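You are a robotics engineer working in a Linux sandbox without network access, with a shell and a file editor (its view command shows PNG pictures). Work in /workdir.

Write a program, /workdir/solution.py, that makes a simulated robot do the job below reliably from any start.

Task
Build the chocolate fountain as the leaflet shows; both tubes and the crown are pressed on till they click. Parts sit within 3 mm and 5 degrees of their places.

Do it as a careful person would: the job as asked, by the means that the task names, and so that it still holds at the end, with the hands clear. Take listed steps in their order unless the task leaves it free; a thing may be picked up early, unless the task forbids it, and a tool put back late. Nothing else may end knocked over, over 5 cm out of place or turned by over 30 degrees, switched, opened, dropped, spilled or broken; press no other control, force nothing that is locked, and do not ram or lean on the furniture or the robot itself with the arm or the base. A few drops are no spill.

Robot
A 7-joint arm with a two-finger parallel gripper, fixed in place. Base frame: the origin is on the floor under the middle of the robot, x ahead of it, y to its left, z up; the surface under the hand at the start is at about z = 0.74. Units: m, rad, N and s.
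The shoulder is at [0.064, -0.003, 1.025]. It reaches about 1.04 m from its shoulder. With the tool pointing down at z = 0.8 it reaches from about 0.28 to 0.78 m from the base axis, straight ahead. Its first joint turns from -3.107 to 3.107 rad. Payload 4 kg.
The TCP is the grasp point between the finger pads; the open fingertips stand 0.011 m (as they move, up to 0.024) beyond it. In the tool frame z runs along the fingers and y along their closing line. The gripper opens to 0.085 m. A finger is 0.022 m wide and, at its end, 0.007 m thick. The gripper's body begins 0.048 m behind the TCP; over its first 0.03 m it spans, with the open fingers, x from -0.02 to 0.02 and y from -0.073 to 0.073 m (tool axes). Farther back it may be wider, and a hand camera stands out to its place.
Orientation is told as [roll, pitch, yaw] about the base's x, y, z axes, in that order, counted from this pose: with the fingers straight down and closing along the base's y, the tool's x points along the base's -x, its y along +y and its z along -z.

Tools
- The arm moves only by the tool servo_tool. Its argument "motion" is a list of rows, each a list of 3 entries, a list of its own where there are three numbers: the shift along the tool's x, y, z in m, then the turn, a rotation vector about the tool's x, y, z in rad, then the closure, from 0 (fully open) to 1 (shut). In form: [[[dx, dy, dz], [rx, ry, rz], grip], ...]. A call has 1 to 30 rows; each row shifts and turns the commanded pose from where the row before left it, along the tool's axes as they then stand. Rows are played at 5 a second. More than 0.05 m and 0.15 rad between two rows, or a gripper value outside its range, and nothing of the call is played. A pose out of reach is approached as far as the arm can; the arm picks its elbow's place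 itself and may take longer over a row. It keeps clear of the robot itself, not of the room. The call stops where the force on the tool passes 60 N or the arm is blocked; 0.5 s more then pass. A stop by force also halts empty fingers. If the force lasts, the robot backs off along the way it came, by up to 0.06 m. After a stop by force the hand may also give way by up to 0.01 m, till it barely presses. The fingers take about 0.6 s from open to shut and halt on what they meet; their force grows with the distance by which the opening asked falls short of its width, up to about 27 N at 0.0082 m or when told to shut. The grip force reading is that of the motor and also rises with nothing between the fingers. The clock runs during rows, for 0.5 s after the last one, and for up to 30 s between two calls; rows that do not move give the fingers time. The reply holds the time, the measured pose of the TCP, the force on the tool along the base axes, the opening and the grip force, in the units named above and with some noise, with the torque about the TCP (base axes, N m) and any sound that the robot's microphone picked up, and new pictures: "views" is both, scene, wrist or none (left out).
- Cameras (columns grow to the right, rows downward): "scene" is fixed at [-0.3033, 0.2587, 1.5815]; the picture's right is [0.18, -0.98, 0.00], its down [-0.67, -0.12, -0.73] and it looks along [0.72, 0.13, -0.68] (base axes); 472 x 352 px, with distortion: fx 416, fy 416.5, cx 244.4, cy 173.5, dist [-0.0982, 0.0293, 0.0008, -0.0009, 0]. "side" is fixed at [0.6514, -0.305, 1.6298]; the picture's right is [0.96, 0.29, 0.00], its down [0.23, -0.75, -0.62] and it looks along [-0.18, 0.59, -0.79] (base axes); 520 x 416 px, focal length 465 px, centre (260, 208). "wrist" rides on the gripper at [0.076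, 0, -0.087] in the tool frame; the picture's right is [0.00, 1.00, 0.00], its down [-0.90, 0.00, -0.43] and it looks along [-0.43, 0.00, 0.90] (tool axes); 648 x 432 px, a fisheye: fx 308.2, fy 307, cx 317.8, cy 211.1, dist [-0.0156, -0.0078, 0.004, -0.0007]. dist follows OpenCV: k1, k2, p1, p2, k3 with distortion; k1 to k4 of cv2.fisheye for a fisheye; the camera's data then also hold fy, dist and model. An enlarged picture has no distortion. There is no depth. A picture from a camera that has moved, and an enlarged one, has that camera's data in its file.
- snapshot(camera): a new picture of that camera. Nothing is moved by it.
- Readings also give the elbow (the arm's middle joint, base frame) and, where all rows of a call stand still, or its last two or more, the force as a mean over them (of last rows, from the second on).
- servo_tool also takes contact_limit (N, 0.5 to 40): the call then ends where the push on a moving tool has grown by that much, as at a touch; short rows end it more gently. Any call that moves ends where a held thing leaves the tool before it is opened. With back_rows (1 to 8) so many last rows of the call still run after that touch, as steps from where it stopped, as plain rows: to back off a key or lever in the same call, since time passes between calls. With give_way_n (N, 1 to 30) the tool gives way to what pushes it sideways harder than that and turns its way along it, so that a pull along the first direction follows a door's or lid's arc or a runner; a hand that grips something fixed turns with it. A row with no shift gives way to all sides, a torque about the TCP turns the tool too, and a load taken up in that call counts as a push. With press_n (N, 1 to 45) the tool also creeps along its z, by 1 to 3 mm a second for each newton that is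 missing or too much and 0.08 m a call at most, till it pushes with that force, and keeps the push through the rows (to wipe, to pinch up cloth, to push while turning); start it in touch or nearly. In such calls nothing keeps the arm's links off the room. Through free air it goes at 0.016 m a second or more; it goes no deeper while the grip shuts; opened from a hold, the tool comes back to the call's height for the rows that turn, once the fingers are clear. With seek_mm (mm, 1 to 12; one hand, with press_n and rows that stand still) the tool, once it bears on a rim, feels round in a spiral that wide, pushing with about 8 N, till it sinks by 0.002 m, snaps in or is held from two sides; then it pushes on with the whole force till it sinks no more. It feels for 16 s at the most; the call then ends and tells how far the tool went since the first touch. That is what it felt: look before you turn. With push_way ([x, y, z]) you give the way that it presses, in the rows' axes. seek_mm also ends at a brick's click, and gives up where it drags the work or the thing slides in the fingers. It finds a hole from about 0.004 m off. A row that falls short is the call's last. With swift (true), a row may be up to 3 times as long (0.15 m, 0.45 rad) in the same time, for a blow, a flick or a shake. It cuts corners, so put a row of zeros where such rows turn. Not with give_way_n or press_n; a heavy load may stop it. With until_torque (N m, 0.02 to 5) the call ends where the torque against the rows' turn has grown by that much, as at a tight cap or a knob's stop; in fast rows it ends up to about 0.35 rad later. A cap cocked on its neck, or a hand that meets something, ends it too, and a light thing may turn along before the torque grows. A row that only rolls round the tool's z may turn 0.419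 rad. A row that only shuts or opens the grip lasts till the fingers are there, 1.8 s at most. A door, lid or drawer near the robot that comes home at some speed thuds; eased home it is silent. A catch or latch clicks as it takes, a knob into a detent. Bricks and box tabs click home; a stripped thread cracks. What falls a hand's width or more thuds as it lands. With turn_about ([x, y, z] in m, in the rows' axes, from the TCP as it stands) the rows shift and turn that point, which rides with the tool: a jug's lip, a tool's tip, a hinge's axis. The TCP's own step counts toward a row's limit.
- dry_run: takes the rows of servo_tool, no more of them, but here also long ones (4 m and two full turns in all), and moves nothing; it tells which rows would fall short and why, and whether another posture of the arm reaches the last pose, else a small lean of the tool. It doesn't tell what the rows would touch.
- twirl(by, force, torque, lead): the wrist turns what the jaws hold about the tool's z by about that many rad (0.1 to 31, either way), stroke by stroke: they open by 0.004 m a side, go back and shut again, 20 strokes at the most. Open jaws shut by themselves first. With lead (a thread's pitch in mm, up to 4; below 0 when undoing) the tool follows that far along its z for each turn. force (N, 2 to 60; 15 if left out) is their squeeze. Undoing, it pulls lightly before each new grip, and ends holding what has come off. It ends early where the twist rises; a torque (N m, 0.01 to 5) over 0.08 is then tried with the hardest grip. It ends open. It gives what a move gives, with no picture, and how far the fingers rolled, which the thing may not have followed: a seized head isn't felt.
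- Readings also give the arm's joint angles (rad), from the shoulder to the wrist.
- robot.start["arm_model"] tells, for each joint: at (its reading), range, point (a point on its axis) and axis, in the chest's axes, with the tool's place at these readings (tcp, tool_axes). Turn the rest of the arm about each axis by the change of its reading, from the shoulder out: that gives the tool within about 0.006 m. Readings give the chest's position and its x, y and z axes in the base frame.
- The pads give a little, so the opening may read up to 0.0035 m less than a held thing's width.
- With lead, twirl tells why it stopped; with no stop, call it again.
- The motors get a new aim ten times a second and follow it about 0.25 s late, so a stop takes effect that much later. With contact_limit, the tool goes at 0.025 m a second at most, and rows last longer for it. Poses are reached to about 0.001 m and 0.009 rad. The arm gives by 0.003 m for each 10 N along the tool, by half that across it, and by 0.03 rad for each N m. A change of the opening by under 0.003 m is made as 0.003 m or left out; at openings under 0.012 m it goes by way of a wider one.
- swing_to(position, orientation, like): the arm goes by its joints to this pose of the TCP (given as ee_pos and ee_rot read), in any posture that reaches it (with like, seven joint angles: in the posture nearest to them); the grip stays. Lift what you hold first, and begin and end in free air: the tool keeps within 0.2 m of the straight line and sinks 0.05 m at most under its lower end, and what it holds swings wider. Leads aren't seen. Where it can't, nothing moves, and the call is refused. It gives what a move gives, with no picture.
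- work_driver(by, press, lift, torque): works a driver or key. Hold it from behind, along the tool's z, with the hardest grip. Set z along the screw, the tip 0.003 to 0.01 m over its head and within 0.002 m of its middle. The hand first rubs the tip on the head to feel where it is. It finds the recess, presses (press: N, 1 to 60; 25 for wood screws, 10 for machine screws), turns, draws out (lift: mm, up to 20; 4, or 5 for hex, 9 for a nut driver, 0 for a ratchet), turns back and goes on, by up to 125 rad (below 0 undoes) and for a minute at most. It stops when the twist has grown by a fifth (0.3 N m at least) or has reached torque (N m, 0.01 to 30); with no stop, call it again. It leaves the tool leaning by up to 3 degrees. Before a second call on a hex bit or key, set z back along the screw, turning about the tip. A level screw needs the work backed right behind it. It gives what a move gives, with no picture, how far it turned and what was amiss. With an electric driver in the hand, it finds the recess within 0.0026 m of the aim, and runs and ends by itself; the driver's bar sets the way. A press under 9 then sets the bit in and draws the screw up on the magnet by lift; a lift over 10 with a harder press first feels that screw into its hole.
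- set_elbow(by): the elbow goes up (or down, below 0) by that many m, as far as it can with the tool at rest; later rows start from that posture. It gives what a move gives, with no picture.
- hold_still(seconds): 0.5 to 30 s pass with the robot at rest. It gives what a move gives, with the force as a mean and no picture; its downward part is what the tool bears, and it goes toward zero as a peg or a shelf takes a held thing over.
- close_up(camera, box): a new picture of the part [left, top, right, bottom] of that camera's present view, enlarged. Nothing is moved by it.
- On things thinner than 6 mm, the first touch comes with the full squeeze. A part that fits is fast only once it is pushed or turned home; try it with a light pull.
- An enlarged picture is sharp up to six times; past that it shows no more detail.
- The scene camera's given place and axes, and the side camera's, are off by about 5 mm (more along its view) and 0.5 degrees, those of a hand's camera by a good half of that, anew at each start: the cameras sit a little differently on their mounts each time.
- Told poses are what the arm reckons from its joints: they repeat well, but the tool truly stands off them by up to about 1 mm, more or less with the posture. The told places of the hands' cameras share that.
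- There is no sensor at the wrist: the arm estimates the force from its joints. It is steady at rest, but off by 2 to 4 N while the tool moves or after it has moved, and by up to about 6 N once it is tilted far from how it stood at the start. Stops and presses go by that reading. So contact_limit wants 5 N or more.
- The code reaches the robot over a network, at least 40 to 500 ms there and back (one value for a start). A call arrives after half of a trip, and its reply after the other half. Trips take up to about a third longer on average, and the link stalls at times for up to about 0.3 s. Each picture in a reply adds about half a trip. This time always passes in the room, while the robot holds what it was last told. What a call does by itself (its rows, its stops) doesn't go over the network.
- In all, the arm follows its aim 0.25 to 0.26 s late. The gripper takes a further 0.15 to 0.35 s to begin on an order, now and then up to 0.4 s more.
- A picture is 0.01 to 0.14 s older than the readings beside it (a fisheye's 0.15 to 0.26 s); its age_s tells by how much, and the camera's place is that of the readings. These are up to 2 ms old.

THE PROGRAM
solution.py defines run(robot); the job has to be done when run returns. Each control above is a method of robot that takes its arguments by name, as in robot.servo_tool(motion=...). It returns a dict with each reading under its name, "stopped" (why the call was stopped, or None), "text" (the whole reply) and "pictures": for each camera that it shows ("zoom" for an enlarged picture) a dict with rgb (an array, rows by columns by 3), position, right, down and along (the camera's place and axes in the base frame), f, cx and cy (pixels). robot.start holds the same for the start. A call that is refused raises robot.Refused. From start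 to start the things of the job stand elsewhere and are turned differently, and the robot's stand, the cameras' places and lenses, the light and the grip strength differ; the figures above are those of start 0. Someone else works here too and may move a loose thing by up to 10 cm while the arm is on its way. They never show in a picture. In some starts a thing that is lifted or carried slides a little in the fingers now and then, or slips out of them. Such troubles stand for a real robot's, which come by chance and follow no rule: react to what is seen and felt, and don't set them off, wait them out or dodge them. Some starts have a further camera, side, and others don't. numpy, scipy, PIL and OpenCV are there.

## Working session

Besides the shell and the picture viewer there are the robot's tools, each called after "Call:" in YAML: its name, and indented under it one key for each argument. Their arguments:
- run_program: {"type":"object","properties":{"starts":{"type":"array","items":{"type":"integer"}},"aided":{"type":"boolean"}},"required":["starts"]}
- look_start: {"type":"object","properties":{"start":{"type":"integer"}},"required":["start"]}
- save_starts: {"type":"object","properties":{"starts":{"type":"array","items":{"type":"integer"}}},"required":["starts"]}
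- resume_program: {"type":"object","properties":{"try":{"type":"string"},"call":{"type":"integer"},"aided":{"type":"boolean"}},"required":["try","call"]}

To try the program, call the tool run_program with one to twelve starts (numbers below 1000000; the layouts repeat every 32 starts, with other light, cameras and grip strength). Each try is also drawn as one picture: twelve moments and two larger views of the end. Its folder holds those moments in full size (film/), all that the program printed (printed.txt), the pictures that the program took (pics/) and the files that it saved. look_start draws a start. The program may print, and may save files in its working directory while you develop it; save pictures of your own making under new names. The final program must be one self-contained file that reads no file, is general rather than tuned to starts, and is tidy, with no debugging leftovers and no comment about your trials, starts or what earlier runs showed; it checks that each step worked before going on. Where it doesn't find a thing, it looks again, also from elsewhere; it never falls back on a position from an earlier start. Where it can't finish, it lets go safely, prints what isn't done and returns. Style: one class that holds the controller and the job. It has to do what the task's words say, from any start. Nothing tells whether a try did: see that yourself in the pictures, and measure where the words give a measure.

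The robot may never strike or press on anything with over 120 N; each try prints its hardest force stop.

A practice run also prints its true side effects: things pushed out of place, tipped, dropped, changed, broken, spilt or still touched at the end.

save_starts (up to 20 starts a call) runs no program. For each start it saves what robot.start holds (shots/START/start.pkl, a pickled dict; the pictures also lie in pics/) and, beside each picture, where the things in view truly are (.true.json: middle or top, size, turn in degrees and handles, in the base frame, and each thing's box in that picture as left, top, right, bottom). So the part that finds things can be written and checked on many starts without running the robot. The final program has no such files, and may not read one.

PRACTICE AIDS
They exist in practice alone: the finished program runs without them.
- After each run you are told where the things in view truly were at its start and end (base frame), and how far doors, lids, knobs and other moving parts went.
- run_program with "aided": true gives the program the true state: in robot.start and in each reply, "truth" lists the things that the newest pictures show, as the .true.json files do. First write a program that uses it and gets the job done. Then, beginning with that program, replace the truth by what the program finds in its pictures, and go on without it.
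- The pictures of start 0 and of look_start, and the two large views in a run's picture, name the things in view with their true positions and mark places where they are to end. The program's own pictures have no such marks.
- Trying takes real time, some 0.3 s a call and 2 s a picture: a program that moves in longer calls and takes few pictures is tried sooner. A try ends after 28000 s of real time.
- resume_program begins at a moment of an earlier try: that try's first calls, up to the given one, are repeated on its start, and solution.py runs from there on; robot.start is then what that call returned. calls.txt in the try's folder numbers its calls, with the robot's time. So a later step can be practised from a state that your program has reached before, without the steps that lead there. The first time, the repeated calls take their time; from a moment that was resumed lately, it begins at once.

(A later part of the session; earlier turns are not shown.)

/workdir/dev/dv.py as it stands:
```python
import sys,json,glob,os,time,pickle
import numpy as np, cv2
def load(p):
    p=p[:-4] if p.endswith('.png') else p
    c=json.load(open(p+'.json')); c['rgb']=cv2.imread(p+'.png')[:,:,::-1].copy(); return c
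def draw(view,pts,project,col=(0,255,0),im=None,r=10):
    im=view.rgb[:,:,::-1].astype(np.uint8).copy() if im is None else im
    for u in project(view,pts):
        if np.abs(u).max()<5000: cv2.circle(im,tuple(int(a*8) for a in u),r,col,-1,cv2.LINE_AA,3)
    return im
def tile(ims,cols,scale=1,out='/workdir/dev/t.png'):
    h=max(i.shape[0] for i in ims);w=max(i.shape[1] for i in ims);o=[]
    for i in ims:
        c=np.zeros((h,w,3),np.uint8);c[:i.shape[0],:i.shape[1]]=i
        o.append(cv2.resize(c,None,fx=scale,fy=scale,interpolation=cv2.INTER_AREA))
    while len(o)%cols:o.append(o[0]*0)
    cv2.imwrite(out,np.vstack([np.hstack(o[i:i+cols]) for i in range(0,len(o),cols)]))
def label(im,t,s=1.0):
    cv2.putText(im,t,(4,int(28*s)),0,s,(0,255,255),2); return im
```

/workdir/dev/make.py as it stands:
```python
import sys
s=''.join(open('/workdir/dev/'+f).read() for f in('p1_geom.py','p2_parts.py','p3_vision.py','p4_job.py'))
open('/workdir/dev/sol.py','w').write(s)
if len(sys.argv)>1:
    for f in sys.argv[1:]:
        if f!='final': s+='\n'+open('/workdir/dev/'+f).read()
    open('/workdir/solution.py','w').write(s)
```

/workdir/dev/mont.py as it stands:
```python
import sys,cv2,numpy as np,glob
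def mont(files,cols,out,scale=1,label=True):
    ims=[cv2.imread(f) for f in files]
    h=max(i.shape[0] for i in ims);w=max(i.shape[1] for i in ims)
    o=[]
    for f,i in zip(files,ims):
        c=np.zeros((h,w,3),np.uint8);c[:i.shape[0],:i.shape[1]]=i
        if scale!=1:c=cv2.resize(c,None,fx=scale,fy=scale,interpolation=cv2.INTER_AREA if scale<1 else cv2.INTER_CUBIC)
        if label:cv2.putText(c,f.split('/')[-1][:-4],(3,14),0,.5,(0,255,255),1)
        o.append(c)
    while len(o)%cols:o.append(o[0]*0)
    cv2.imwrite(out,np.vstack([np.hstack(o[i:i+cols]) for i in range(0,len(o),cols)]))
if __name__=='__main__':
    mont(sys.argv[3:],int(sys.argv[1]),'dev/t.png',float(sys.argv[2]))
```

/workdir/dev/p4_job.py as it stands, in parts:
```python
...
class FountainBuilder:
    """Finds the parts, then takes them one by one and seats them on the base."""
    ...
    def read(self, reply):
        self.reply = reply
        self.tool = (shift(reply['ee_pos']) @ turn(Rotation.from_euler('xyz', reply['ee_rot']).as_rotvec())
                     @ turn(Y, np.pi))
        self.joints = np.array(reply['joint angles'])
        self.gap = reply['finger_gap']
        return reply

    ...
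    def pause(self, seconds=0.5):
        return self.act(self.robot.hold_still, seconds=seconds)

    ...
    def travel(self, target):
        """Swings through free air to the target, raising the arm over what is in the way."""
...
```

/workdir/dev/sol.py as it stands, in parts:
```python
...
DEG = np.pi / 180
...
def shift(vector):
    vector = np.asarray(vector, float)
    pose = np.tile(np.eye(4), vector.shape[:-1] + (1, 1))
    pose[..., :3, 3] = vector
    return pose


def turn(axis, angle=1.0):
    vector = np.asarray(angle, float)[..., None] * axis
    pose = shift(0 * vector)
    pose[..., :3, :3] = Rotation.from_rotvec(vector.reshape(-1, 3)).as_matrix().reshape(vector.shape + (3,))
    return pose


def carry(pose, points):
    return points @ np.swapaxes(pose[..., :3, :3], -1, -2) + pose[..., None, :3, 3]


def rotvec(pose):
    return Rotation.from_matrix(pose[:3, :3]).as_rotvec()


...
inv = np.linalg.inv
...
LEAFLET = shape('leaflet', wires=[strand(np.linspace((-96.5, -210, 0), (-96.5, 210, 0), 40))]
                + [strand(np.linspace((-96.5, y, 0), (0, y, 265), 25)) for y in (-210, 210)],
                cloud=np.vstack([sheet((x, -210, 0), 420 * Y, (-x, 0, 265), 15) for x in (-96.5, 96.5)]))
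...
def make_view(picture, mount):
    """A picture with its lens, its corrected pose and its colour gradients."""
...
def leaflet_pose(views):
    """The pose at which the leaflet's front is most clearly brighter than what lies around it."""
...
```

```bash
cd /workdir && cat runs/013_start0/log.txt | cut -c1-200 | grep -v "hold_" | head -150; ls runs/013_start0
```

```text
>first_survey 
  #1 1.2 servo {'rows': 3, 'd': [0.1, -0.0, -62.8], 'r': [-0.0, 0.0, 0.0]} -> p[287.6, 358.3, 1100.6] f[2.7, 0.7, -1.1] gap 85.1 gf 0  
  #2 3.5 servo {'rows': 4, 'd': [0.0, 0.0, 0.0], 'r': [0.0, 0.0, 0.0]} -> p[287.6, 358.4, 1100.3] f[2.6, 0.8, -1.1] gap 0.0 gf 22  
  #3 10.5 swing {'like': [1.01, 0.1, 0.0, 1.59, 0.0, 1.0, -0.0], 'dq': [0.05, -0.0, 0.06, 0.0, -0.01, 0.0, 0.01]} -> p[321.4, 412.8, 1127.9] f[1.3, 1.2, 1.6] gap 0.0 gf 22  
>>search 
    fit[search] zoom base score 0.64 n 304 at [450.8 372.7 782.9] moved [ 3.2 -5.9 -6.1] tilt 0.0 az 0 yaw 0.0 ERR [-1.2  4.7 -6.1] tilt 0 yaw -146.0 (#12)
    fit[search] zoom auger stand score 0.81 n 64 at [133.4 610.5 747.7] moved [-2.2  0.9 -4.3] tilt 0.0 az 0 yaw 77.0
    fit[search] zoom long tube score 0.13 n 227 at [650.5 114.2 789. ] moved [-1.1 -0.4 -0. ] tilt 180.0 az 0 yaw 180.0 ERR [212.5  11.2  -0. ] tilt 0 yaw -34.0 (#12)
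    fit[search] zoom stepped tube score 0.40 n 211 at [683.7  69.4 759.8] moved [ 2.1 -6.2 -0.5] tilt 96.6 az -61 yaw 118.6 ERR [-7.3  9.4 -0.2] tilt 97 yaw -63.0 (#12)
    fit[search] zoom long tube score 0.19 n 208 at [439.  649.6 760.5] moved [9.4 7.  0.3] tilt 85.6 az 145 yaw 145.3 ERR [  1.  546.6 -28.5] tilt 0 yaw -34.0 (#12)
    fit[search] wide large tier score 0.51 n 202 at [599.8 234.7 756.5] moved [-0.4 -0.3 -0.5] tilt 0.0 az 0 yaw 0.0 ERR [-5.2  7.7 -0.5] tilt 0 yaw -29.0 (#12)
    fit[search] zoom large tier score 0.65 n 202 at [601.9 232.  752.5] moved [ 1.7 -3.  -4.5] tilt 0.0 az 0 yaw 0.0 ERR [-3.1  5.  -4.5] tilt 0 yaw -29.0 (#12)
    fit[search] zoom crown score 0.33 n 199 at [576.4 584.4 752.3] moved [ 1.8 10.2  0.3] tilt 0.0 az 0 yaw 0.0 ERR [342.4 256.4   0.3] tilt 0 yaw 97.0 (#12)
  #13 21.9 swing {'like': [1.37, 0.1, 0.0, 1.59, 0.0, 1.0, -0.0], 'dq': [-0.02, 0.0, -0.02, -0.0, 0.01, 0.0, -0.0]} -> p[156.1, 479.1, 1128.3] f[3.8, 0.0, -0.8] gap 0.0 gf 22  
>>search 
    fit[search] zoom long tube score 0.25 n 246 at [409.  665.7 760.1] moved [-9.7 18.  -0.2] tilt 85.6 az -41 yaw -41.2 ERR [-29.  562.7 -28.9] tilt 0 yaw -34.0 (#16)
    fit[search] wide small tier score 0.26 n 179 at [350.2 752.6 753.8] moved [-0.5 -1.5 -0.2] tilt 0.0 az 0 yaw 0.0 ERR [-34.8 552.6  -0.2] tilt 0 yaw -90.0 (#16)
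  #17 28.2 swing {'like': [0.75, 0.1, -0.01, 1.59, 0.0, 1.0, -0.0], 'dq': [-0.01, 0.0, -0.0, -0.0, -0.0, 0.01, 0.01]} -> p[413.3, 335.9, 1128.7] f[1.8, 0.9, 1.3] gap 0.0 gf 22  
  #18 30.6 swing {'like': [0.15, 0.1, 0.0, 1.59, 0.0, 1.0, -0.0], 'dq': [0.0, -0.0, 0.01, 0.0, -0.0, -0.0, 0.0]} -> p[542.5, 73.3, 1127.9] f[0.9, 0.7, 2.1] gap 0.0 gf 22  
>>search 
    fit[search] wide basin score 0.57 n 315 at [293.3 490.6 754.2] moved [-1.5  6.6  0.2] tilt 0.0 az 0 yaw 0.0 ERR [8.3 2.6 0.2] tilt 0 yaw -47.0 (#22)
    fit[search] zoom basin score 0.49 n 315 at [291.6 490.  752.6] moved [-3.2  6.  -1.4] tilt 0.0 az 0 yaw 0.0 ERR [ 6.6  2.  -1.4] tilt 0 yaw -47.0 (#22)
    fit[search] zoom medium tier score 0.63 n 207 at [830.3 217.5 753.1] moved [-2.1 -0.9 -2.4] tilt 0.0 az 0 yaw 0.0 ERR [ 2.3  1.5 -2.9] tilt 0 yaw -12.0 (#22)
>>survey 
  #23 36.3 swing {'like': [0.76, 0.1, 0.0, 1.59, 0.0, 1.0, -0.0], 'dq': [-0.03, 0.0, -0.04, 0.0, 0.01, -0.0, -0.01]} -> p[413.3, 337.3, 1128.0] f[1.4, 2.3, 1.4] gap 0.0 gf 22  
>>>search 
  #26 40.3 swing {'like': [1.37, 0.1, 0.0, 1.59, 0.0, 1.0, -0.0], 'dq': [-0.06, 0.0, -0.08, -0.0, 0.02, 0.0, -0.02]} -> p[155.4, 479.2, 1128.2] f[1.2, -0.8, 1.0] gap 0.0 gf 22  
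>>>search 
    fit[search] wide small tier score 0.21 n 109 at [-148.   376.5  754. ] moved [ 0.4 -1.2  0. ] tilt 0.0 az 0 yaw 0.0 ERR [-533.   176.5    0. ] tilt 0 yaw -90.0 (#28)
  #29 44.5 swing {'like': [0.73, 0.1, -0.04, 1.59, 0.01, 1.0, -0.01], 'dq': [0.05, -0.0, 0.06, 0.0, -0.01, -0.0, 0.01]} -> p[414.0, 336.7, 1128.5] f[1.6, 0.1, 0.9] gap 0.0 gf 22  
  #30 46.8 swing {'like': [0.15, 0.1, 0.0, 1.59, 0.0, 1.0, -0.0], 'dq': [0.01, 0.0, 0.02, -0.0, -0.0, 0.0, 0.01]} -> p[543.7, 72.7, 1128.3] f[2.7, 0.0, 1.1] gap 0.0 gf 21  
>>>search 
  #33 50.8 swing {'like': [0.76, -0.24, -0.0, 1.9, 0.0, 1.03, -0.0], 'dq': [-0.02, -0.0, -0.01, 0.01, -0.01, -0.01, 0.02]} -> p[312.0, 240.5, 1128.4] f[1.8, -0.8, 1.6] gap 0.0 gf 22  
>>>search 
    fit[search] zoom long tube score 0.52 n 238 at [437.4 109.1 786.6] moved [-6.6  6.5 -2.4] tilt 0.0 az 0 yaw 0.0 ERR [-0.6  6.1 -2.4] tilt 0 yaw -34.0 (#37)
    fit[search] wide small tier score 0.64 n 189 at [385.5 207.3 753.7] moved [-3.1  2.1 -0.3] tilt 0.0 az 0 yaw 0.0 ERR [ 0.5  7.3 -0.3] tilt 0 yaw -90.0 (#37)
    fit[search] zoom small tier score 0.65 n 189 at [385.8 205.5 750.1] moved [-2.8  0.3 -3.9] tilt 0.0 az 0 yaw 0.0 ERR [ 0.8  5.5 -3.9] tilt 0 yaw -90.0 (#37)
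>calibrate 
  #38 57.6 swing {'like': [0.75, 0.17, -0.01, 1.55, -0.0, 1.2, 0.76], 'dq': [0.01, -0.0, 0.02, 0.0, -0.01, -0.0, 0.01]} -> p[388.5, 311.5, 1092.2] f[1.4, 0.6, 2.1] gap 0.0 gf 22  
  #39 60.7 swing {'like': [0.76, 0.59, 0.0, 1.19, 0.0, 1.37, 1.5], 'dq': [0.01, -0.0, 0.03, -0.0, -0.02, 0.0, 0.02]} -> p[451.4, 372.5, 1002.5] f[2.5, 1.2, -1.1] gap 0.0 gf 22  
  #42 64.6 swing {'like': [0.76, 0.67, 0.0, 1.38, 0.0, 1.1, 2.0], 'dq': [0.01, 0.0, 0.02, -0.0, -0.01, 0.0, 0.01]} -> p[451.0, 372.5, 901.5] f[1.4, 0.7, 0.1] gap 0.0 gf 21  
  #45 72.8 swing {'like': [0.76, 0.67, 0.0, 1.38, 0.0, 1.1, -0.0], 'dq': [0.0, 0.0, 0.01, -0.0, -0.01, 0.0, 0.01]} -> p[450.8, 372.8, 902.0] f[1.9, 0.2, -0.6] gap 0.0 gf 22  
  #48 81.0 swing {'like': [0.76, 0.67, 0.0, 1.38, 0.0, 1.1, -2.0], 'dq': [0.01, -0.0, 0.03, 0.0, -0.02, -0.0, 0.02]} -> p[451.2, 372.7, 902.0] f[1.4, -0.3, -2.1] gap 0.0 gf 21  
  #51 84.8 swing {'like': [0.76, 0.59, 0.0, 1.19, 0.0, 1.37, -1.5], 'dq': [-0.01, 0.0, -0.02, -0.01, 0.01, 0.01, -0.01]} -> p[450.9, 372.6, 1001.8] f[0.4, -0.9, 0.2] gap 0.0 gf 22  
    mount [ 0.6  3.3 -5.6] [-0.16  0.06  0.02]
    fit[calibrate] zoom base score 0.68 n 293 at [448.3 369.1 781.8] moved [-2.5 -3.5 -7.2] tilt 0.0 az 0 yaw 0.0 ERR [-3.7  1.1 -7.2] tilt 0 yaw -146.0 (#53)
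    fit[calibrate] zoom base score 0.61 n 277 at [448.9 368.1 782.2] moved [-1.9 -4.6 -6.8] tilt 0.0 az 0 yaw 0.0 ERR [-3.1  0.1 -6.8] tilt 0 yaw -146.0 (#53)
    fit[calibrate] zoom base score 0.64 n 270 at [450.4 370.  782. ] moved [-0.5 -2.7 -7. ] tilt 0.0 az 0 yaw 0.0 ERR [-1.6  2.  -7. ] tilt 0 yaw -146.0 (#53)
    fit[calibrate] zoom base score 0.65 n 275 at [451.1 367.8 782.3] moved [ 0.3 -4.9 -6.7] tilt 0.0 az 0 yaw 0.0 ERR [-0.9 -0.2 -6.7] tilt 0 yaw -146.0 (#53)
    fit[calibrate] zoom base score 0.74 n 292 at [451.4 368.4 782.1] moved [ 0.6 -4.2 -6.9] tilt 0.0 az 0 yaw 0.0 ERR [-0.6  0.4 -6.9] tilt 0 yaw -146.0 (#53)
>add basin
>>locate basin
>>>survey 
  #54 91.6 swing {'like': [1.13, 0.19, 0.0, 1.74, 0.0, 0.76, -0.0], 'dq': [-0.02, 0.0, -0.03, -0.0, 0.02, 0.0, -0.02]} -> p[278.3, 462.1, 1048.3] f[2.3, 0.5, 1.3] gap 0.0 gf 22  
>>>search 
>>>survey 
    fit[locate] wide auger stand score 0.79 n 64 at [130.  607.5 748.6] moved [-3.3 -3.   0.9] tilt 0.0 az 0 yaw 77.0 ERR [-3.   3.5 -3.4] tilt 0 yaw -13.0 (#56)
    fit[locate] wide basin score 0.69 n 305 at [282.5 489.  753.4] moved [-9.1 -1.   0.8] tilt 0.0 az 0 yaw 0.0 ERR [-2.5  1.  -0.6] tilt 0 yaw -47.0 (#56)
    fit[locate] wide small tier score 0.00 n 0 at [385.8 205.5 750.1] moved [0. 0. 0.] tilt 0.0 az 0 yaw 0.0 ERR [ 0.8  5.5 -3.9] tilt 0 yaw -90.0 (#56)
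>>plan_take basin
    plan lean -0 gap 43 cpu 0.0
>>take basin
  #57 95.3 swing {'like': [1.13, 0.72, 0.0, 1.42, 0.0, 0.99, -0.08], 'dq': [-0.01, 0.0, -0.01, -0.0, 0.01, 0.0, -0.01]} -> p[291.8, 490.4, 858.8] f[2.8, 0.9, 0.2] gap 0.0 gf 22  
  #59 98.6 servo {'rows': 4, 'd': [0.0, 0.0, 0.0], 'r': [0.0, 0.0, 0.0]} -> p[291.3, 490.3, 858.7] f[2.5, 0.0, 0.0] gap 42.7 gf 0  
>>>measure basin
    fit[measure] zoom basin score 0.77 n 351 at [283.1 488.1 754.3] moved [-8.5 -1.9  1.7] tilt 0.0 az 0 yaw 0.0 ERR [-1.9  0.1  0.3] tilt 0 yaw -47.0 (#60)
  #61 102.4 servo {'contact_limit': 8, 'rows': 10, 'd': [-6.0, -6.2, 48.2], 'r': [0.2, -0.0, 0.3]} -> p[283.6, 488.7, 812.0] f[1.9, 2.1, 1.0] gap 42.7 gf 0  
  #62 103.4 servo {'rows': 1, 'd': [-0.8, -0.1, 1.5], 'r': [-0.3, -0.0, -0.2]} -> p[284.4, 486.9, 809.8] f[2.1, 1.5, 0.0] gap 42.7 gf 0  
  #63 105.0 servo {'rows': 1, 'd': [0.3, -1.8, -0.7], 'r': [0.0, -0.1, -0.3]} -> p[281.1, 488.1, 809.9] f[2.6, 0.9, 0.5] gap 42.7 gf 0  
  #64 106.0 servo {'rows': 1, 'd': [1.0, 1.7, -0.6], 'r': [0.1, -0.2, 0.3]} -> p[283.4, 488.6, 810.0] f[2.1, 0.7, 0.4] gap 42.7 gf 0  
>>>measure basin
    fit[measure] zoom basin score 0.70 n 320 at [282.9 487.7 754.1] moved [-0.2 -0.4 -0.1] tilt 0.0 az 0 yaw 0.0 ERR [-2.1 -0.3  0.1] tilt 0 yaw -47.0 (#65)
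  #66 108.8 servo {'contact_limit': 8, 'rows': 8, 'd': [-0.8, -0.1, 39.7], 'r': [0.1, 0.5, -0.2]} -> p[282.5, 487.7, 770.4] f[1.1, 0.5, -0.3] gap 42.7 gf 0  
  #67 109.6 servo {'rows': 1, 'd': [0.2, 0.3, 0.1], 'r': [0.1, -0.2, 0.4]} -> p[283.1, 487.6, 770.3] f[1.7, 0.9, 0.0] gap 42.7 gf 0  
  #68 110.5 servo {'rows': 1, 'd': [-0.0, -0.3, -0.0], 'r': [-0.3, 0.1, -0.2]} -> p[282.8, 487.3, 770.1] f[2.2, 1.7, -0.1] gap 42.7 gf 0  
  #69 112.4 servo {'rows': 4, 'd': [0.0, 0.0, 0.0], 'r': [0.0, 0.0, 0.0]} -> p[282.8, 487.5, 770.3] f[1.9, 1.4, 0.2] gap 25.9 gf 27  
  #70 114.5 servo {'rows': 7, 'd': [0.2, 0.1, -60.0], 'r': [0.0, -0.0, -0.0]} -> p[282.9, 487.8, 830.7] f[3.0, 1.4, -2.7] gap 25.9 gf 26  
>>seat basin
>>>check_grip 
    fit[check_grip] zoom basin score 0.68 n 261 at [282.4 489.  814.2] moved [-0.5  1.  -0.3] tilt 0.6 az 52 yaw 0.1 ERR [-1.6 -0.   0.2] tilt 0 yaw -47.0 (#71)
>>>look_past_load 
  #72 116.3 swing {'like': [1.13, 0.63, -0.02, 1.48, 0.02, 0.91, -0.11], 'dq': [-0.01, 0.0, -0.01, 0.0, 0.0, 0.0, 0.0]} -> p[292.6, 504.8, 895.9] f[1.4, 2.4, -3.4] gap 25.9 gf 27  
  #73 118.6 swing {'like': [0.57, 0.37, 0.0, 1.68, 0.0, 0.96, 0.13], 'dq': [0.01, 0.0, 0.02, -0.0, -0.01, 0.0, 0.01]} -> p[459.2, 253.2, 964.1] f[1.7, 1.3, 0.3] gap 25.9 gf 27  
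  #74 119.8 swing {'like': [0.57, 0.49, 0.0, 1.68, 0.0, 0.96, 0.13], 'dq': [0.01, -0.0, 0.02, 0.0, -0.01, -0.0, 0.01]} -> p[450.2, 247.1, 908.6] f[2.4, 0.1, -1.6] gap 25.9 gf 27  
>>>>check_fountain 
    fit[check_fountain] zoom base score 0.63 n 169 at [450.9 368.9 789.3] moved [0.9 0.3 0.3] tilt 0.0 az 0 yaw 0.0 ERR [-1.1  0.9  0.3] tilt 0 yaw -146.0 (#76)
  #77 122.9 swing {'like': [0.76, 0.64, 0.0, 1.4, 0.0, 1.09, -0.06], 'dq': [-0.0, -0.0, 0.01, 0.0, -0.01, -0.0, 0.01]} -> p[450.3, 367.5, 907.9] f[1.7, 1.1, -1.4] gap 25.9 gf 27  
>>>check_grip 
    fit[check_grip] zoom basin score 0.65 n 260 at [449.9 368.4 892.1] moved [-0.5 -0.4  0.3] tilt 0.1 az -6 yaw -20.1 ERR [-1.1  0.4  0.1] tilt 1 yaw -67.0 (#79)
  #80 125.5 servo {'rows': 1, 'd': [1.0, 0.2, 0.0], 'r': [-0.1, 0.1, -0.0]} -> p[451.6, 367.4, 908.0] f[2.0, 0.2, -2.1] gap 25.9 gf 27  
  #81 126.4 servo {'rows': 1, 'd': [0.1, -0.5, -0.3], 'r': [-0.1, 0.1, -0.1]} -> p[451.3, 368.6, 908.5] f[2.2, -0.1, -2.3] gap 25.9 gf 28  
  #82 127.3 servo {'rows': 1, 'd': [-0.4, 0.6, 0.2], 'r': [0.2, -0.4, -0.1]} -> p[451.8, 368.0, 908.3] f[2.4, -1.0, -2.4] gap 25.9 gf 27  
  #83 129.4 servo {'contact_limit': 7, 'rows': 7, 'd': [-0.8, -0.2, 30.1], 'r': [-0.1, 0.1, -0.0]} -> p[451.2, 367.2, 877.9] f[2.1, -1.1, -0.3] gap 25.9 gf 27  
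>>>check_grip 
    fit[check_grip] zoom basin score 0.67 n 260 at [450.5 368.3 861.8] moved [-0.2  0.1  0.1] tilt 0.2 az 5 yaw -20.2 ERR [-1.5  0.3 -0.2] tilt 1 yaw -67.0 (#84)
  #85 130.9 servo {'rows': 1, 'd': [0.6, -0.3, 0.0], 'r': [-0.1, 0.1, -0.0]} -> p[451.6, 368.2, 877.8] f[1.9, -0.7, -0.8] gap 25.9 gf 26  
  #86 135.1 servo {'contact_limit': 7, 'rows': 18, 'd': [-1.0, 0.2, 53.7], 'r': [0.0, 0.1, 0.0]} -> p[451.2, 367.5, 832.6] f[-0.1, 1.2, 1.3] gap 25.9 gf 27 STOP stopped in row 18: the force on the too
     TEXT moment: [-0.26, -0.05, 0.07] | stopped in row 18: the force on the tool changed by as much as was asked; the commanded pose now lies on the row's line, as far along as the tool got
>>>let_go 
  #87 137.0 servo {'rows': 4, 'd': [0.0, 0.0, 0.0], 'r': [0.0, 0.0, 0.0]} -> p[451.2, 367.5, 832.6] f[0.3, 1.6, 1.1] gap 42.7 gf 0  
  #88 139.6 servo {'rows': 9, 'd': [0.0, -0.0, -90.0], 'r': [-0.0, 0.0, 0.0]} -> p[449.8, 366.6, 923.5] f[1.2, -1.2, -1.1] gap 42.7 gf 0  
>>check_seated basin
    fit[check_seated] zoom basin score 0.75 n 335 at [450.6 369.  815.5] moved [-0.3  0.1 -0.5] tilt 0.4 az 52 yaw -0.0 ERR [-1.4  1.  -0.5] tilt 0 yaw -66.0 (#89)
>add auger
>>find_pin 
  #90 143.3 swing {'like': [0.76, 0.4, 0.0, 2.02, 0.0, 0.27, -0.0], 'dq': [-0.02, 0.0, -0.02, -0.0, 0.04, 0.0, -0.04]} -> p[427.8, 347.6, 897.9] f[1.9, 2.1, 1.6] gap 42.7 gf 0  
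>>>check_fountain 
    fit[check_fountain] zoom basin score 0.78 n 289 at [450.8 368.3 816. ] moved [-0.1 -0.6  0. ] tilt 0.0 az 0 yaw 0.0 ERR [-1.2  0.3  0. ] tilt 0 yaw -66.0 (#92)
  #94 146.5 swing {'like': [0.81, 0.43, 0.0, 1.92, 0.0, 0.34, -0.0], 'dq': [-0.03, 0.0, -0.04, -0.0, 0.04, 0.0, -0.04]} -> p[429.3, 385.7, 907.7] f[-0.3, -0.2, 1.8] gap 42.7 gf 0  
>>>check_fountain 
    fit[check_fountain] zoom basin score 0.67 n 233 at [450.5 368.1 816. ] moved [-0.4 -0.2  0. ] tilt 0.0 az 0 yaw 0.0 ERR [-1.5  0.1  0. ] tilt 0 yaw -66.0 (#96)
    pin yaw 34.15338807969153
    fit[find_pin] zoom pin score 0.85 n 112 at [450.3 367.8 781.7] moved [-0.5 -0.5  0.7] tilt 0.0 az 0 yaw 33.7
    fit[find_pin] zoom pin score 0.66 n 73 at [450.1 367.7 781. ] moved [-0.4 -0.4  0. ] tilt 0.0 az 0 yaw 34.6
>>locate auger
>>>survey 
  #98 150.9 swing {'like': [1.45, 0.36, 0.0, 1.51, 0.0, 0.82, -0.0], 'dq': [-0.02, 0.0, -0.03, -0.0, 0.03, 0.0, -0.02]} -> p[129.3, 579.1, 1048.5] f[2.4, -0.2, 2.0] gap 42.7 gf 0  
>>>search 
>>>survey 
    fit[locate] wide auger stand score 0.87 n 64 at [130.2 604.9 748.7] moved [-3.1 -5.5  1. ] tilt 0.0 az 0 yaw 77.0 ERR [-2.8  0.9 -3.3] tilt 0 yaw -13.0 (#100)
>>plan_take auger
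    plan lean 5 gap 25 cpu 0.1
>>take auger
  #101 154.8 swing {'like': [1.45, 0.7, 0.0, 1.06, -0.01, 1.29, 0.07], 'dq': [-0.03, 0.0, -0.05, 0.0, 0.03, -0.0, -0.02]} -> p[133.2, 601.8, 978.7] f[0.6, 2.6, 1.4] gap 42.7 gf 0  
  #103 157.9 servo {'rows': 4, 'd': [0.0, 0.0, 0.0], 'r': [0.0, 0.0, 0.0]} -> p[133.4, 601.7, 978.5] f[0.5, 2.6, 1.1] gap 24.8 gf 0  
>>>measure auger
    fit[measure] zoom auger stand score 0.83 n 64 at [131.2 603.9 750.7] moved [-2.2 -6.6  3. ] tilt 0.0 az 0 yaw 76.9 ERR [-1.8 -0.1 -1.3] tilt 0 yaw -13.0 (#104)
    fit[measure] zoom auger score 0.30 n 247 at [131.3 603.9 813.7] moved [0.1 0.  0.4] tilt 0.3 az -66 yaw -13.1 ERR [-1.7 -0.1 -0.3] tilt 0 yaw -13.0 (#104)
  #105 161.0 servo {'contact_limit': 8, 'rows': 10, 'd': [-7.2, -1.8, 45.7], 'r': [0.1, 0.2, 0.2]} -> p[130.4, 598.8, 931.8] f[0.4, 1.7, 1.5] gap 24.8 gf 0  
  #106 161.8 servo {'rows': 1, 'd': [0.1, 1.0, -0.5], 'r': [0.1, 0.2, 0.2]} -> p[131.6, 598.5, 932.3] f[0.4, 1.5, 0.9] gap 24.8 gf 0  
  #107 162.7 servo {'rows': 1, 'd': [0.3, -0.3, -0.0], 'r': [0.1, -0.3, -0.4]} -> p[131.5, 599.0, 932.3] f[0.8, 1.9, 0.7] gap 24.8 gf 0  
>>>measure auger
    fit[measure] zoom auger stand score 0.81 n 64 at [131.1 603.7 750.9] moved [-0.  -0.1  0.2] tilt 0.0 az 0 yaw 76.9 ERR [-1.9 -0.3 -1.1] tilt 0 yaw -13.0 (#108)
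    fit[measure] zoom auger score 0.29 n 248 at [131.4 603.8 814. ] moved [0.2 0.  0.5] tilt 0.3 az -67 yaw -13.1 ERR [-1.6 -0.2 -0. ] tilt 0 yaw -13.0 (#108)
  #109 165.4 servo {'contact_limit': 8, 'rows': 8, 'd': [-0.1, -0.2, 39.6], 'r': [0.1, 0.1, 0.2]} -> p[131.5, 602.2, 892.6] f[1.9, 2.1, 1.7] gap 24.8 gf 0  
  #110 166.3 servo {'rows': 1, 'd': [0.3, -0.1, -0.2], 'r': [-0.4, 0.4, 0.1]} -> p[131.3, 603.3, 892.8] f[1.2, 1.3, 1.9] gap 24.8 gf 0  
  #111 167.2 servo {'rows': 1, 'd': [-0.8, 0.2, -0.1], 'r': [0.0, -0.4, -0.3]} -> p[131.5, 602.3, 893.0] f[1.3, 1.3, 0.9] gap 24.8 gf 0  
  #112 169.1 servo {'rows': 4, 'd': [0.0, 0.0, 0.0], 'r': [0.0, 0.0, 0.0]} -> p[131.5, 602.2, 892.8] f[1.5, 1.2, 1.0] gap 8.8 gf 27  
  #113 171.2 servo {'rows': 7, 'd': [5.3, -0.0, -59.8], 'r': [0.0, 0.0, 0.0]} -> p[131.5, 602.0, 953.7] f[1.5, 1.4, -2.0] gap 8.8 gf 27  
>>seat auger
>>>check_grip 
    EXC in check_grip RuntimeError('the auger cannot be made out in the fingers')
    fit[check_grip] zoom auger score 0.28 n 220 at [130.8 604.3 875.8] moved [-0.5  0.7  0.9] tilt 0.2 az -168 yaw -13.1 ERR [-1.2  0.3  0.8] tilt 0 yaw -13.0 (#114)
    EXC in seat RuntimeError('the auger cannot be made out in the fingers')
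    EXC in add RuntimeError('the auger cannot be made out in the fingers')
Traceback (most recent call last):
  File "solution.py", line 1130, in run
    try: b.build()
         ~~~~~~~^^
  File "solution.py", line 1039, in build
calls.txt
film
film.png
log.txt
ov_060_basin.jpg
ov_065_basin.jpg
ov_071_basin.jpg
ov_076_base.jpg
ov_079_basin.jpg
ov_084_basin.jpg
ov_089_basin.jpg
ov_092_basin.jpg
ov_096_basin.jpg
ov_097_pin.jpg
ov_104_auger.jpg
ov_104_auger_stand.jpg
ov_108_auger.jpg
ov_108_auger_stand.jpg
ov_114_auger.jpg
pics
printed.txt
solution.py
```

```bash
cd /workdir && python dev/mont.py 3 0.8 runs/013_start0/ov_104_auger.jpg runs/013_start0/ov_114_auger.jpg runs/013_start0/pics/114_zoom.png runs/013_start0/ov_071_basin.jpg runs/013_start0/ov_089_basin.jpg runs/013_start0/ov_097_pin.jpg
```

```text
(no output)
```

View /workdir/dev/t.png

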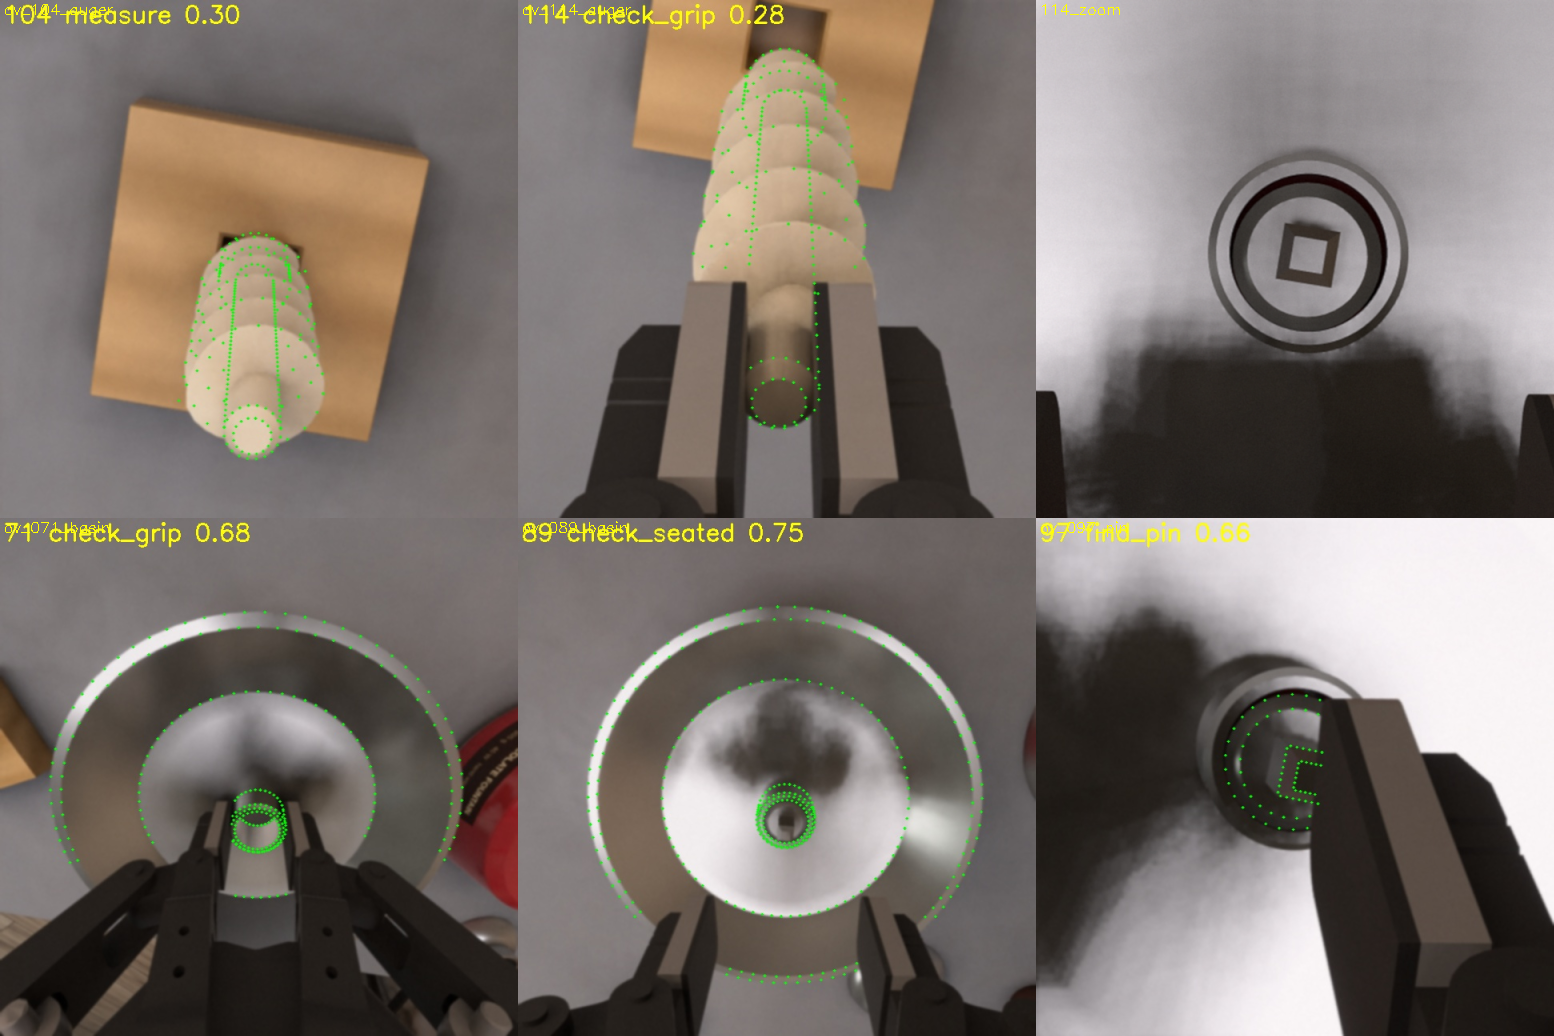

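```bash
cd /workdir && cat > dev/x1.py <<'E'
def run(robot):
    b=FountainBuilder(robot); rng=np.random.default_rng(1); out=open('log.txt','w')
    for lean in (0,45):
        T=turn(Z,0.6)@shift([0.58,0,1.05])@turn(Y,-lean*DEG)@turn(X,np.pi)
        b.travel(T); aim=T.copy()
        def err(): return np.round(np.r_[(b.tool-aim)[:3,3]*1e3,rotvec(b.tool@inv(aim))*1e3],1).tolist()
        def go(d,n,z=0,**k):
            nonlocal aim
            d=np.array(d)*1e-3; b.read(robot.servo_tool(motion=[[(d@aim[:3,:3]/n).tolist(),[0,0,0],0]]*n+[[[0,0,0],[0,0,0],0]]*z,**k)); aim=shift(d)@aim
        print('start',err(),file=out)
        for n,z in((1,0),(4,0),(1,4)):
            for i in range(6):
                d=np.round(np.r_[rng.normal(0,.9,2),0],1); go(d,n,z); e=err(); b.pause(); e2=err()
                print(n,z,d,e,e2[:3],file=out)
        for i in range(4):
            go([0,0,30],3); e0=err(); go([0,0,-20],5,contact_limit=7); e=err(); b.pause(); e1=err(); go([0,0,-5],3,contact_limit=7); e2=err(); go([0,0,-5],3,contact_limit=7)
            print('up',e0[:3],'down',e[:3],e1[:3],'5',e2[:3],'5',err(),file=out)
E
python dev/make.py x1.py
```

```text
(no output)
```

Call:
run_program:
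  starts: [0]
  aided: true

```text
start 0: the program ran to its end; ended at 161 s after 117 calls; force stops 0; side effects: none; picture: runs/014_start0/film.png
truly, at the start (base frame, m): fountain base middle [0.452, 0.368, 0.789], turned -146.0 degrees; steel basin middle [0.285, 0.488, 0.754], turned -47.0 degrees; white auger middle [0.133, 0.604, 0.814], turned -13.0 degrees; large tier middle [0.605, 0.227, 0.757], turned -29.0 degrees; medium tier middle [0.828, 0.216, 0.756], turned -12.0 degrees; small tier middle [0.385, 0.2, 0.754], turned -90.0 degrees; long tube middle [0.438, 0.103, 0.789], turned -34.0 degrees; stepped tube middle [0.691, 0.06, 0.76], turned -63.0 degrees; steel crown middle [0.234, 0.328, 0.752], turned 97.0 degrees; auger stand middle [0.133, 0.604, 0.752], turned -13.0 degrees
truly, at the end (base frame, m): fountain base middle [0.452, 0.368, 0.789], turned -146.0 degrees; steel basin middle [0.285, 0.488, 0.754], turned -47.0 degrees; white auger middle [0.133, 0.604, 0.814], turned -13.0 degrees; large tier middle [0.605, 0.227, 0.757], turned -29.0 degrees; medium tier middle [0.828, 0.216, 0.756], turned -12.0 degrees; small tier middle [0.385, 0.2, 0.754], turned -90.0 degrees; long tube middle [0.438, 0.103, 0.789], turned -34.0 degrees; stepped tube middle [0.691, 0.06, 0.76], turned -63.0 degrees; steel crown middle [0.234, 0.328, 0.752], turned 97.0 degrees; fountain leaflet middle [0.506, 0.703, 0.873], turned -36.0 degrees
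```

```bash
cd /workdir && cat runs/014_start0/log.txt
```

```text
start [0.0, 0.0, -0.2, 3.9, -2.2, 0.6]
1 0 [0.3 0.7 0. ] [-0.3, -0.7, -0.2, 3.9, -2.2, 0.6] [-0.3, -0.7, -0.2]
1 0 [ 0.3 -1.2  0. ] [0.4, -0.4, -0.3, 3.9, -2.2, 0.6] [0.4, -0.4, -0.4]
1 0 [0.8 0.4 0. ] [-0.4, -0.8, -0.4, 3.9, -2.2, 0.6] [-0.4, -0.8, -0.4]
1 0 [-0.5  0.5  0. ] [0.0, -0.3, -0.1, 3.9, -2.2, 0.6] [0.0, -0.4, -0.1]
1 0 [0.3 0.3 0. ] [-0.3, -0.7, -0.1, 3.9, -2.2, 0.6] [-0.3, -0.7, -0.1]
1 0 [0.  0.5 0. ] [-0.5, 0.0, -0.1, 3.9, -2.2, 0.6] [-0.5, 0.0, -0.2]
4 0 [-0.7 -0.1  0. ] [0.2, 0.1, -0.2, 3.9, -2.2, 0.6] [0.2, 0.1, -0.2]
4 0 [-0.4  0.5  0. ] [-0.6, 0.2, -0.1, 3.9, -2.2, 0.6] [-0.6, 0.2, -0.3]
4 0 [ 0.  -0.3  0. ] [-0.6, 0.5, -0.3, 3.9, -2.2, 0.6] [-0.6, 0.5, -0.3]
4 0 [-0.7 -0.2  0. ] [0.1, 0.7, -0.3, 3.9, -2.2, 0.6] [0.1, 0.7, -0.3]
4 0 [ 0.  -0.2  0. ] [0.1, 0.9, -0.3, 3.9, -2.2, 0.6] [0.1, 0.9, -0.3]
4 0 [1.2 0.9 0. ] [-0.1, 0.3, -0.3, 3.9, -2.2, 0.6] [-0.1, 0.3, -0.2]
1 4 [-2.4 -1.7  0. ] [-0.1, 0.5, -0.3, 3.9, -2.2, 0.6] [-0.1, 0.5, -0.4]
1 4 [-0.2 -0.4  0. ] [0.1, 0.9, -0.4, 3.9, -2.2, 0.6] [0.1, 0.9, -0.4]
1 4 [0.2 0.2 0. ] [-0.1, 0.7, -0.4, 3.9, -2.2, 0.6] [-0.1, 0.7, -0.4]
1 4 [ 1.9 -1.   0. ] [-0.4, 0.4, -0.4, 3.9, -2.2, 0.6] [-0.4, 0.5, -0.3]
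1 4 [-0.3  1.8  0. ] [-0.3, 0.1, -0.1, 2.8, -0.5, 0.6] [-0.3, 0.1, 0.0]
1 4 [0.6 0.6 0. ] [-0.1, 0.5, -0.2, 3.9, -2.2, 0.6] [-0.1, 0.5, -0.2]
up [-0.2, 0.5, 0.6] down [-0.2, 0.9, -0.3] [-0.1, 0.9, 0.0] 5 [-0.3, 0.7, -0.4] 5 [-0.1, 0.9, -0.3, 2.8, -0.5, 0.6]
up [-0.5, 0.7, 0.3] down [-0.4, 1.1, -0.0] [-0.3, 1.1, 0.4] 5 [-0.1, 0.2, -0.3] 5 [-0.1, 0.2, -0.4, 2.8, -0.5, 0.6]
up [-0.2, 0.3, 0.6] down [0.2, 0.5, -0.8] [0.2, 0.5, -0.5] 5 [-0.1, 0.8, -0.1] 5 [-0.1, 0.8, -0.8, 2.8, -0.5, 0.6]
up [-0.4, 0.8, -0.6] down [-0.2, 0.8, -0.4] [-0.2, 0.8, -0.1] 5 [-0.2, 0.9, -0.6] 5 [-0.3, 1.0, -0.9, 2.8, -0.5, 0.6]
start [0.5, 0.4, 0.3, -4.8, 0.8, -4.9]
1 0 [-0.5 -1.5  0. ] [0.2, 0.3, 0.3, -3.7, 1.6, -3.5] [0.2, 0.3, 0.0]
1 0 [0.2 0.1 0. ] [0.0, 0.2, 0.1, -4.8, 0.8, -4.9] [0.0, 0.2, 0.1]
1 0 [-1.1 -0.6  0. ] [0.0, -0.4, 0.1, -4.8, 0.8, -4.9] [0.0, 0.1, -0.1]
1 0 [-0.1 -0.9  0. ] [0.3, 0.0, 0.0, -3.7, 1.6, -3.5] [0.3, 0.0, 0.0]
1 0 [-0.1  0.1  0. ] [0.4, -0.1, 0.0, -4.8, 0.8, -4.9] [0.4, -0.1, 0.0]
1 0 [ 0.  -0.5  0. ] [0.4, 0.4, 0.0, -4.8, 0.8, -4.9] [0.4, 0.4, 0.0]
4 0 [0.5 0.8 0. ] [-0.1, -0.4, 0.0, -4.8, 0.8, -4.9] [-0.1, -0.4, 0.0]
4 0 [ 0.3 -0.7  0. ] [0.5, 0.5, -0.2, -4.8, 0.8, -4.9] [0.5, 0.5, -0.1]
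4 0 [ 0.7 -0.5  0. ] [0.9, 0.2, 0.5, -4.8, 0.8, -4.9] [1.2, 0.3, 0.1]
4 0 [ 0.8 -1.   0. ] [0.5, 0.0, 0.0, -4.8, 0.8, -4.9] [0.5, 0.1, 0.0]
4 0 [ 0.8 -0.   0. ] [0.6, 0.3, -0.1, -4.8, 0.8, -4.9] [0.5, 0.3, 0.0]
4 0 [-1.1 -0.3  0. ] [0.7, 0.5, 0.2, -4.8, 0.8, -4.9] [0.8, 0.5, 0.1]
1 4 [0.  0.2 0. ] [0.8, 0.3, 0.2, -4.8, 0.8, -4.9] [0.8, 0.3, 0.2]
1 4 [-0.9 -1.   0. ] [0.8, 0.1, 0.1, -4.8, 0.8, -4.9] [0.8, 0.1, 0.0]
1 4 [ 0.2 -0.4  0. ] [0.6, 0.5, 0.0, -4.8, 0.8, -4.9] [0.6, 0.5, 0.0]
1 4 [0.2 0.7 0. ] [0.3, 0.9, 0.0, -4.8, 0.8, -4.9] [0.3, 0.9, 0.0]
1 4 [-1.5  0.2  0. ] [0.5, 0.5, 0.2, -3.7, 1.6, -3.5] [0.6, 0.5, 0.2]
1 4 [ 1.1 -0.3  0. ] [0.6, 1.0, 0.3, -4.8, 0.8, -4.9] [0.6, 1.0, 0.3]
up [0.3, 0.1, 0.3] down [0.6, 0.5, 0.3] [0.6, 0.5, 0.2] 5 [0.5, 0.5, 0.3] 5 [0.7, 0.5, 0.2, -3.7, 1.6, -3.5]
up [0.1, 0.2, -0.0] down [0.3, 0.7, 0.3] [0.3, 0.6, 0.6] 5 [0.6, 0.6, 0.7] 5 [0.3, 0.7, 0.3, -3.7, 1.6, -3.5]
up [-0.2, 0.2, 0.4] down [0.2, 0.7, 0.7] [0.2, 0.7, 0.9] 5 [0.1, 0.8, -0.0] 5 [0.2, 0.9, 0.6, -3.7, 1.6, -3.5]
up [0.0, -0.1, 1.0] down [0.4, 0.9, 0.7] [0.3, 0.9, 0.9] 5 [0.4, 0.6, 0.3] 5 [0.3, 0.5, 0.9, -3.7, 1.6, -3.5]
```

```bash
cd /workdir && ls runs/013_start0/pics | grep wrist.png | head; cat dev/d4.py; cat > dev/d5.py <<'E'
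import sys; sys.path.insert(0,'/workdir/dev')
from dv import *
from sol import *
fs=sorted(glob.glob(sys.argv[1]+'/pics/*wrist.png'))[:3]
V=[make_view(load(f),np.eye(4)) for f in fs];ims=[]
for n in (1,2,3):
    P=leaflet_pose(V[:n]);print(P[:2,3],np.degrees(np.arctan2(P[1,0],P[0,0])))
    ims.append(draw(V[n-1],carry(P,LEAFLET.edges[:,:3]),project))
tile(ims,2)
E
python dev/d5.py runs/013_start0
```

```text
000_wrist.png
006_wrist.png
018_wrist.png
024_wrist.png
030_wrist.png
034_wrist.png
039_wrist.png
043_wrist.png
070_wrist.png
122_wrist.png
exec(open('/workdir/dev/d1.py').read().split("if __name__")[0])
for k in range(96,108):
    d='/workdir/runs/010_start%d/'%k;L=json.load(open(d+'log.json'));tr=L['truth']
    vs=[make_view(load(f),np.eye(4)) for f in sorted(glob.glob(d+'pics/*_wrist.png'))[1:4]]
    t0=time.time();T=leaflet_pose(vs);t=tr.get('fountain leaflet')
    print(k,T[:2,3].round(3),round(np.degrees(np.arctan2(T[1,0],T[0,0]))-90),t and (t['centre'],t['yaw']),round(time.time()-t0,1))
[ 0.98300075 -0.08538797] 49.20259111551745
[0.50135821 0.703884  ] 55.76488208163499
[0.50480823 0.70771631] 52.52923527602926
```

```bash
cd /workdir && cat > dev/d5.py <<'E'
import sys; sys.path.insert(0,'/workdir/dev')
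from dv import *
from sol import *
fs=sorted(glob.glob(sys.argv[1]+'/pics/*wrist.png'))[1:4]
V=[make_view(load(f),np.eye(4)) for f in fs];ims=[]
for n in (1,2,3):
    P=leaflet_pose(V[:n]);print(P[:2,3],np.degrees(np.arctan2(P[1,0],P[0,0])))
    im=draw(V[n-1],carry(P,LEAFLET.edges[:,:3]),project)
    ims.append(draw(V[n-1],np.array([[.576,.584,.764],[.409,.665,.76]]),project,(0,0,255),im,30))
ims.append(cv2.imread(sys.argv[1]+'/pics/000_wrist.png'))
tile(ims,2)
E
python dev/d5.py runs/013_start0
```

```text
[0.12844584 0.47433094] 108.54198527881694
[0.11417221 0.50914288] 98.76789218287074
[0.5099583  0.71644024] 52.80470868330486
```

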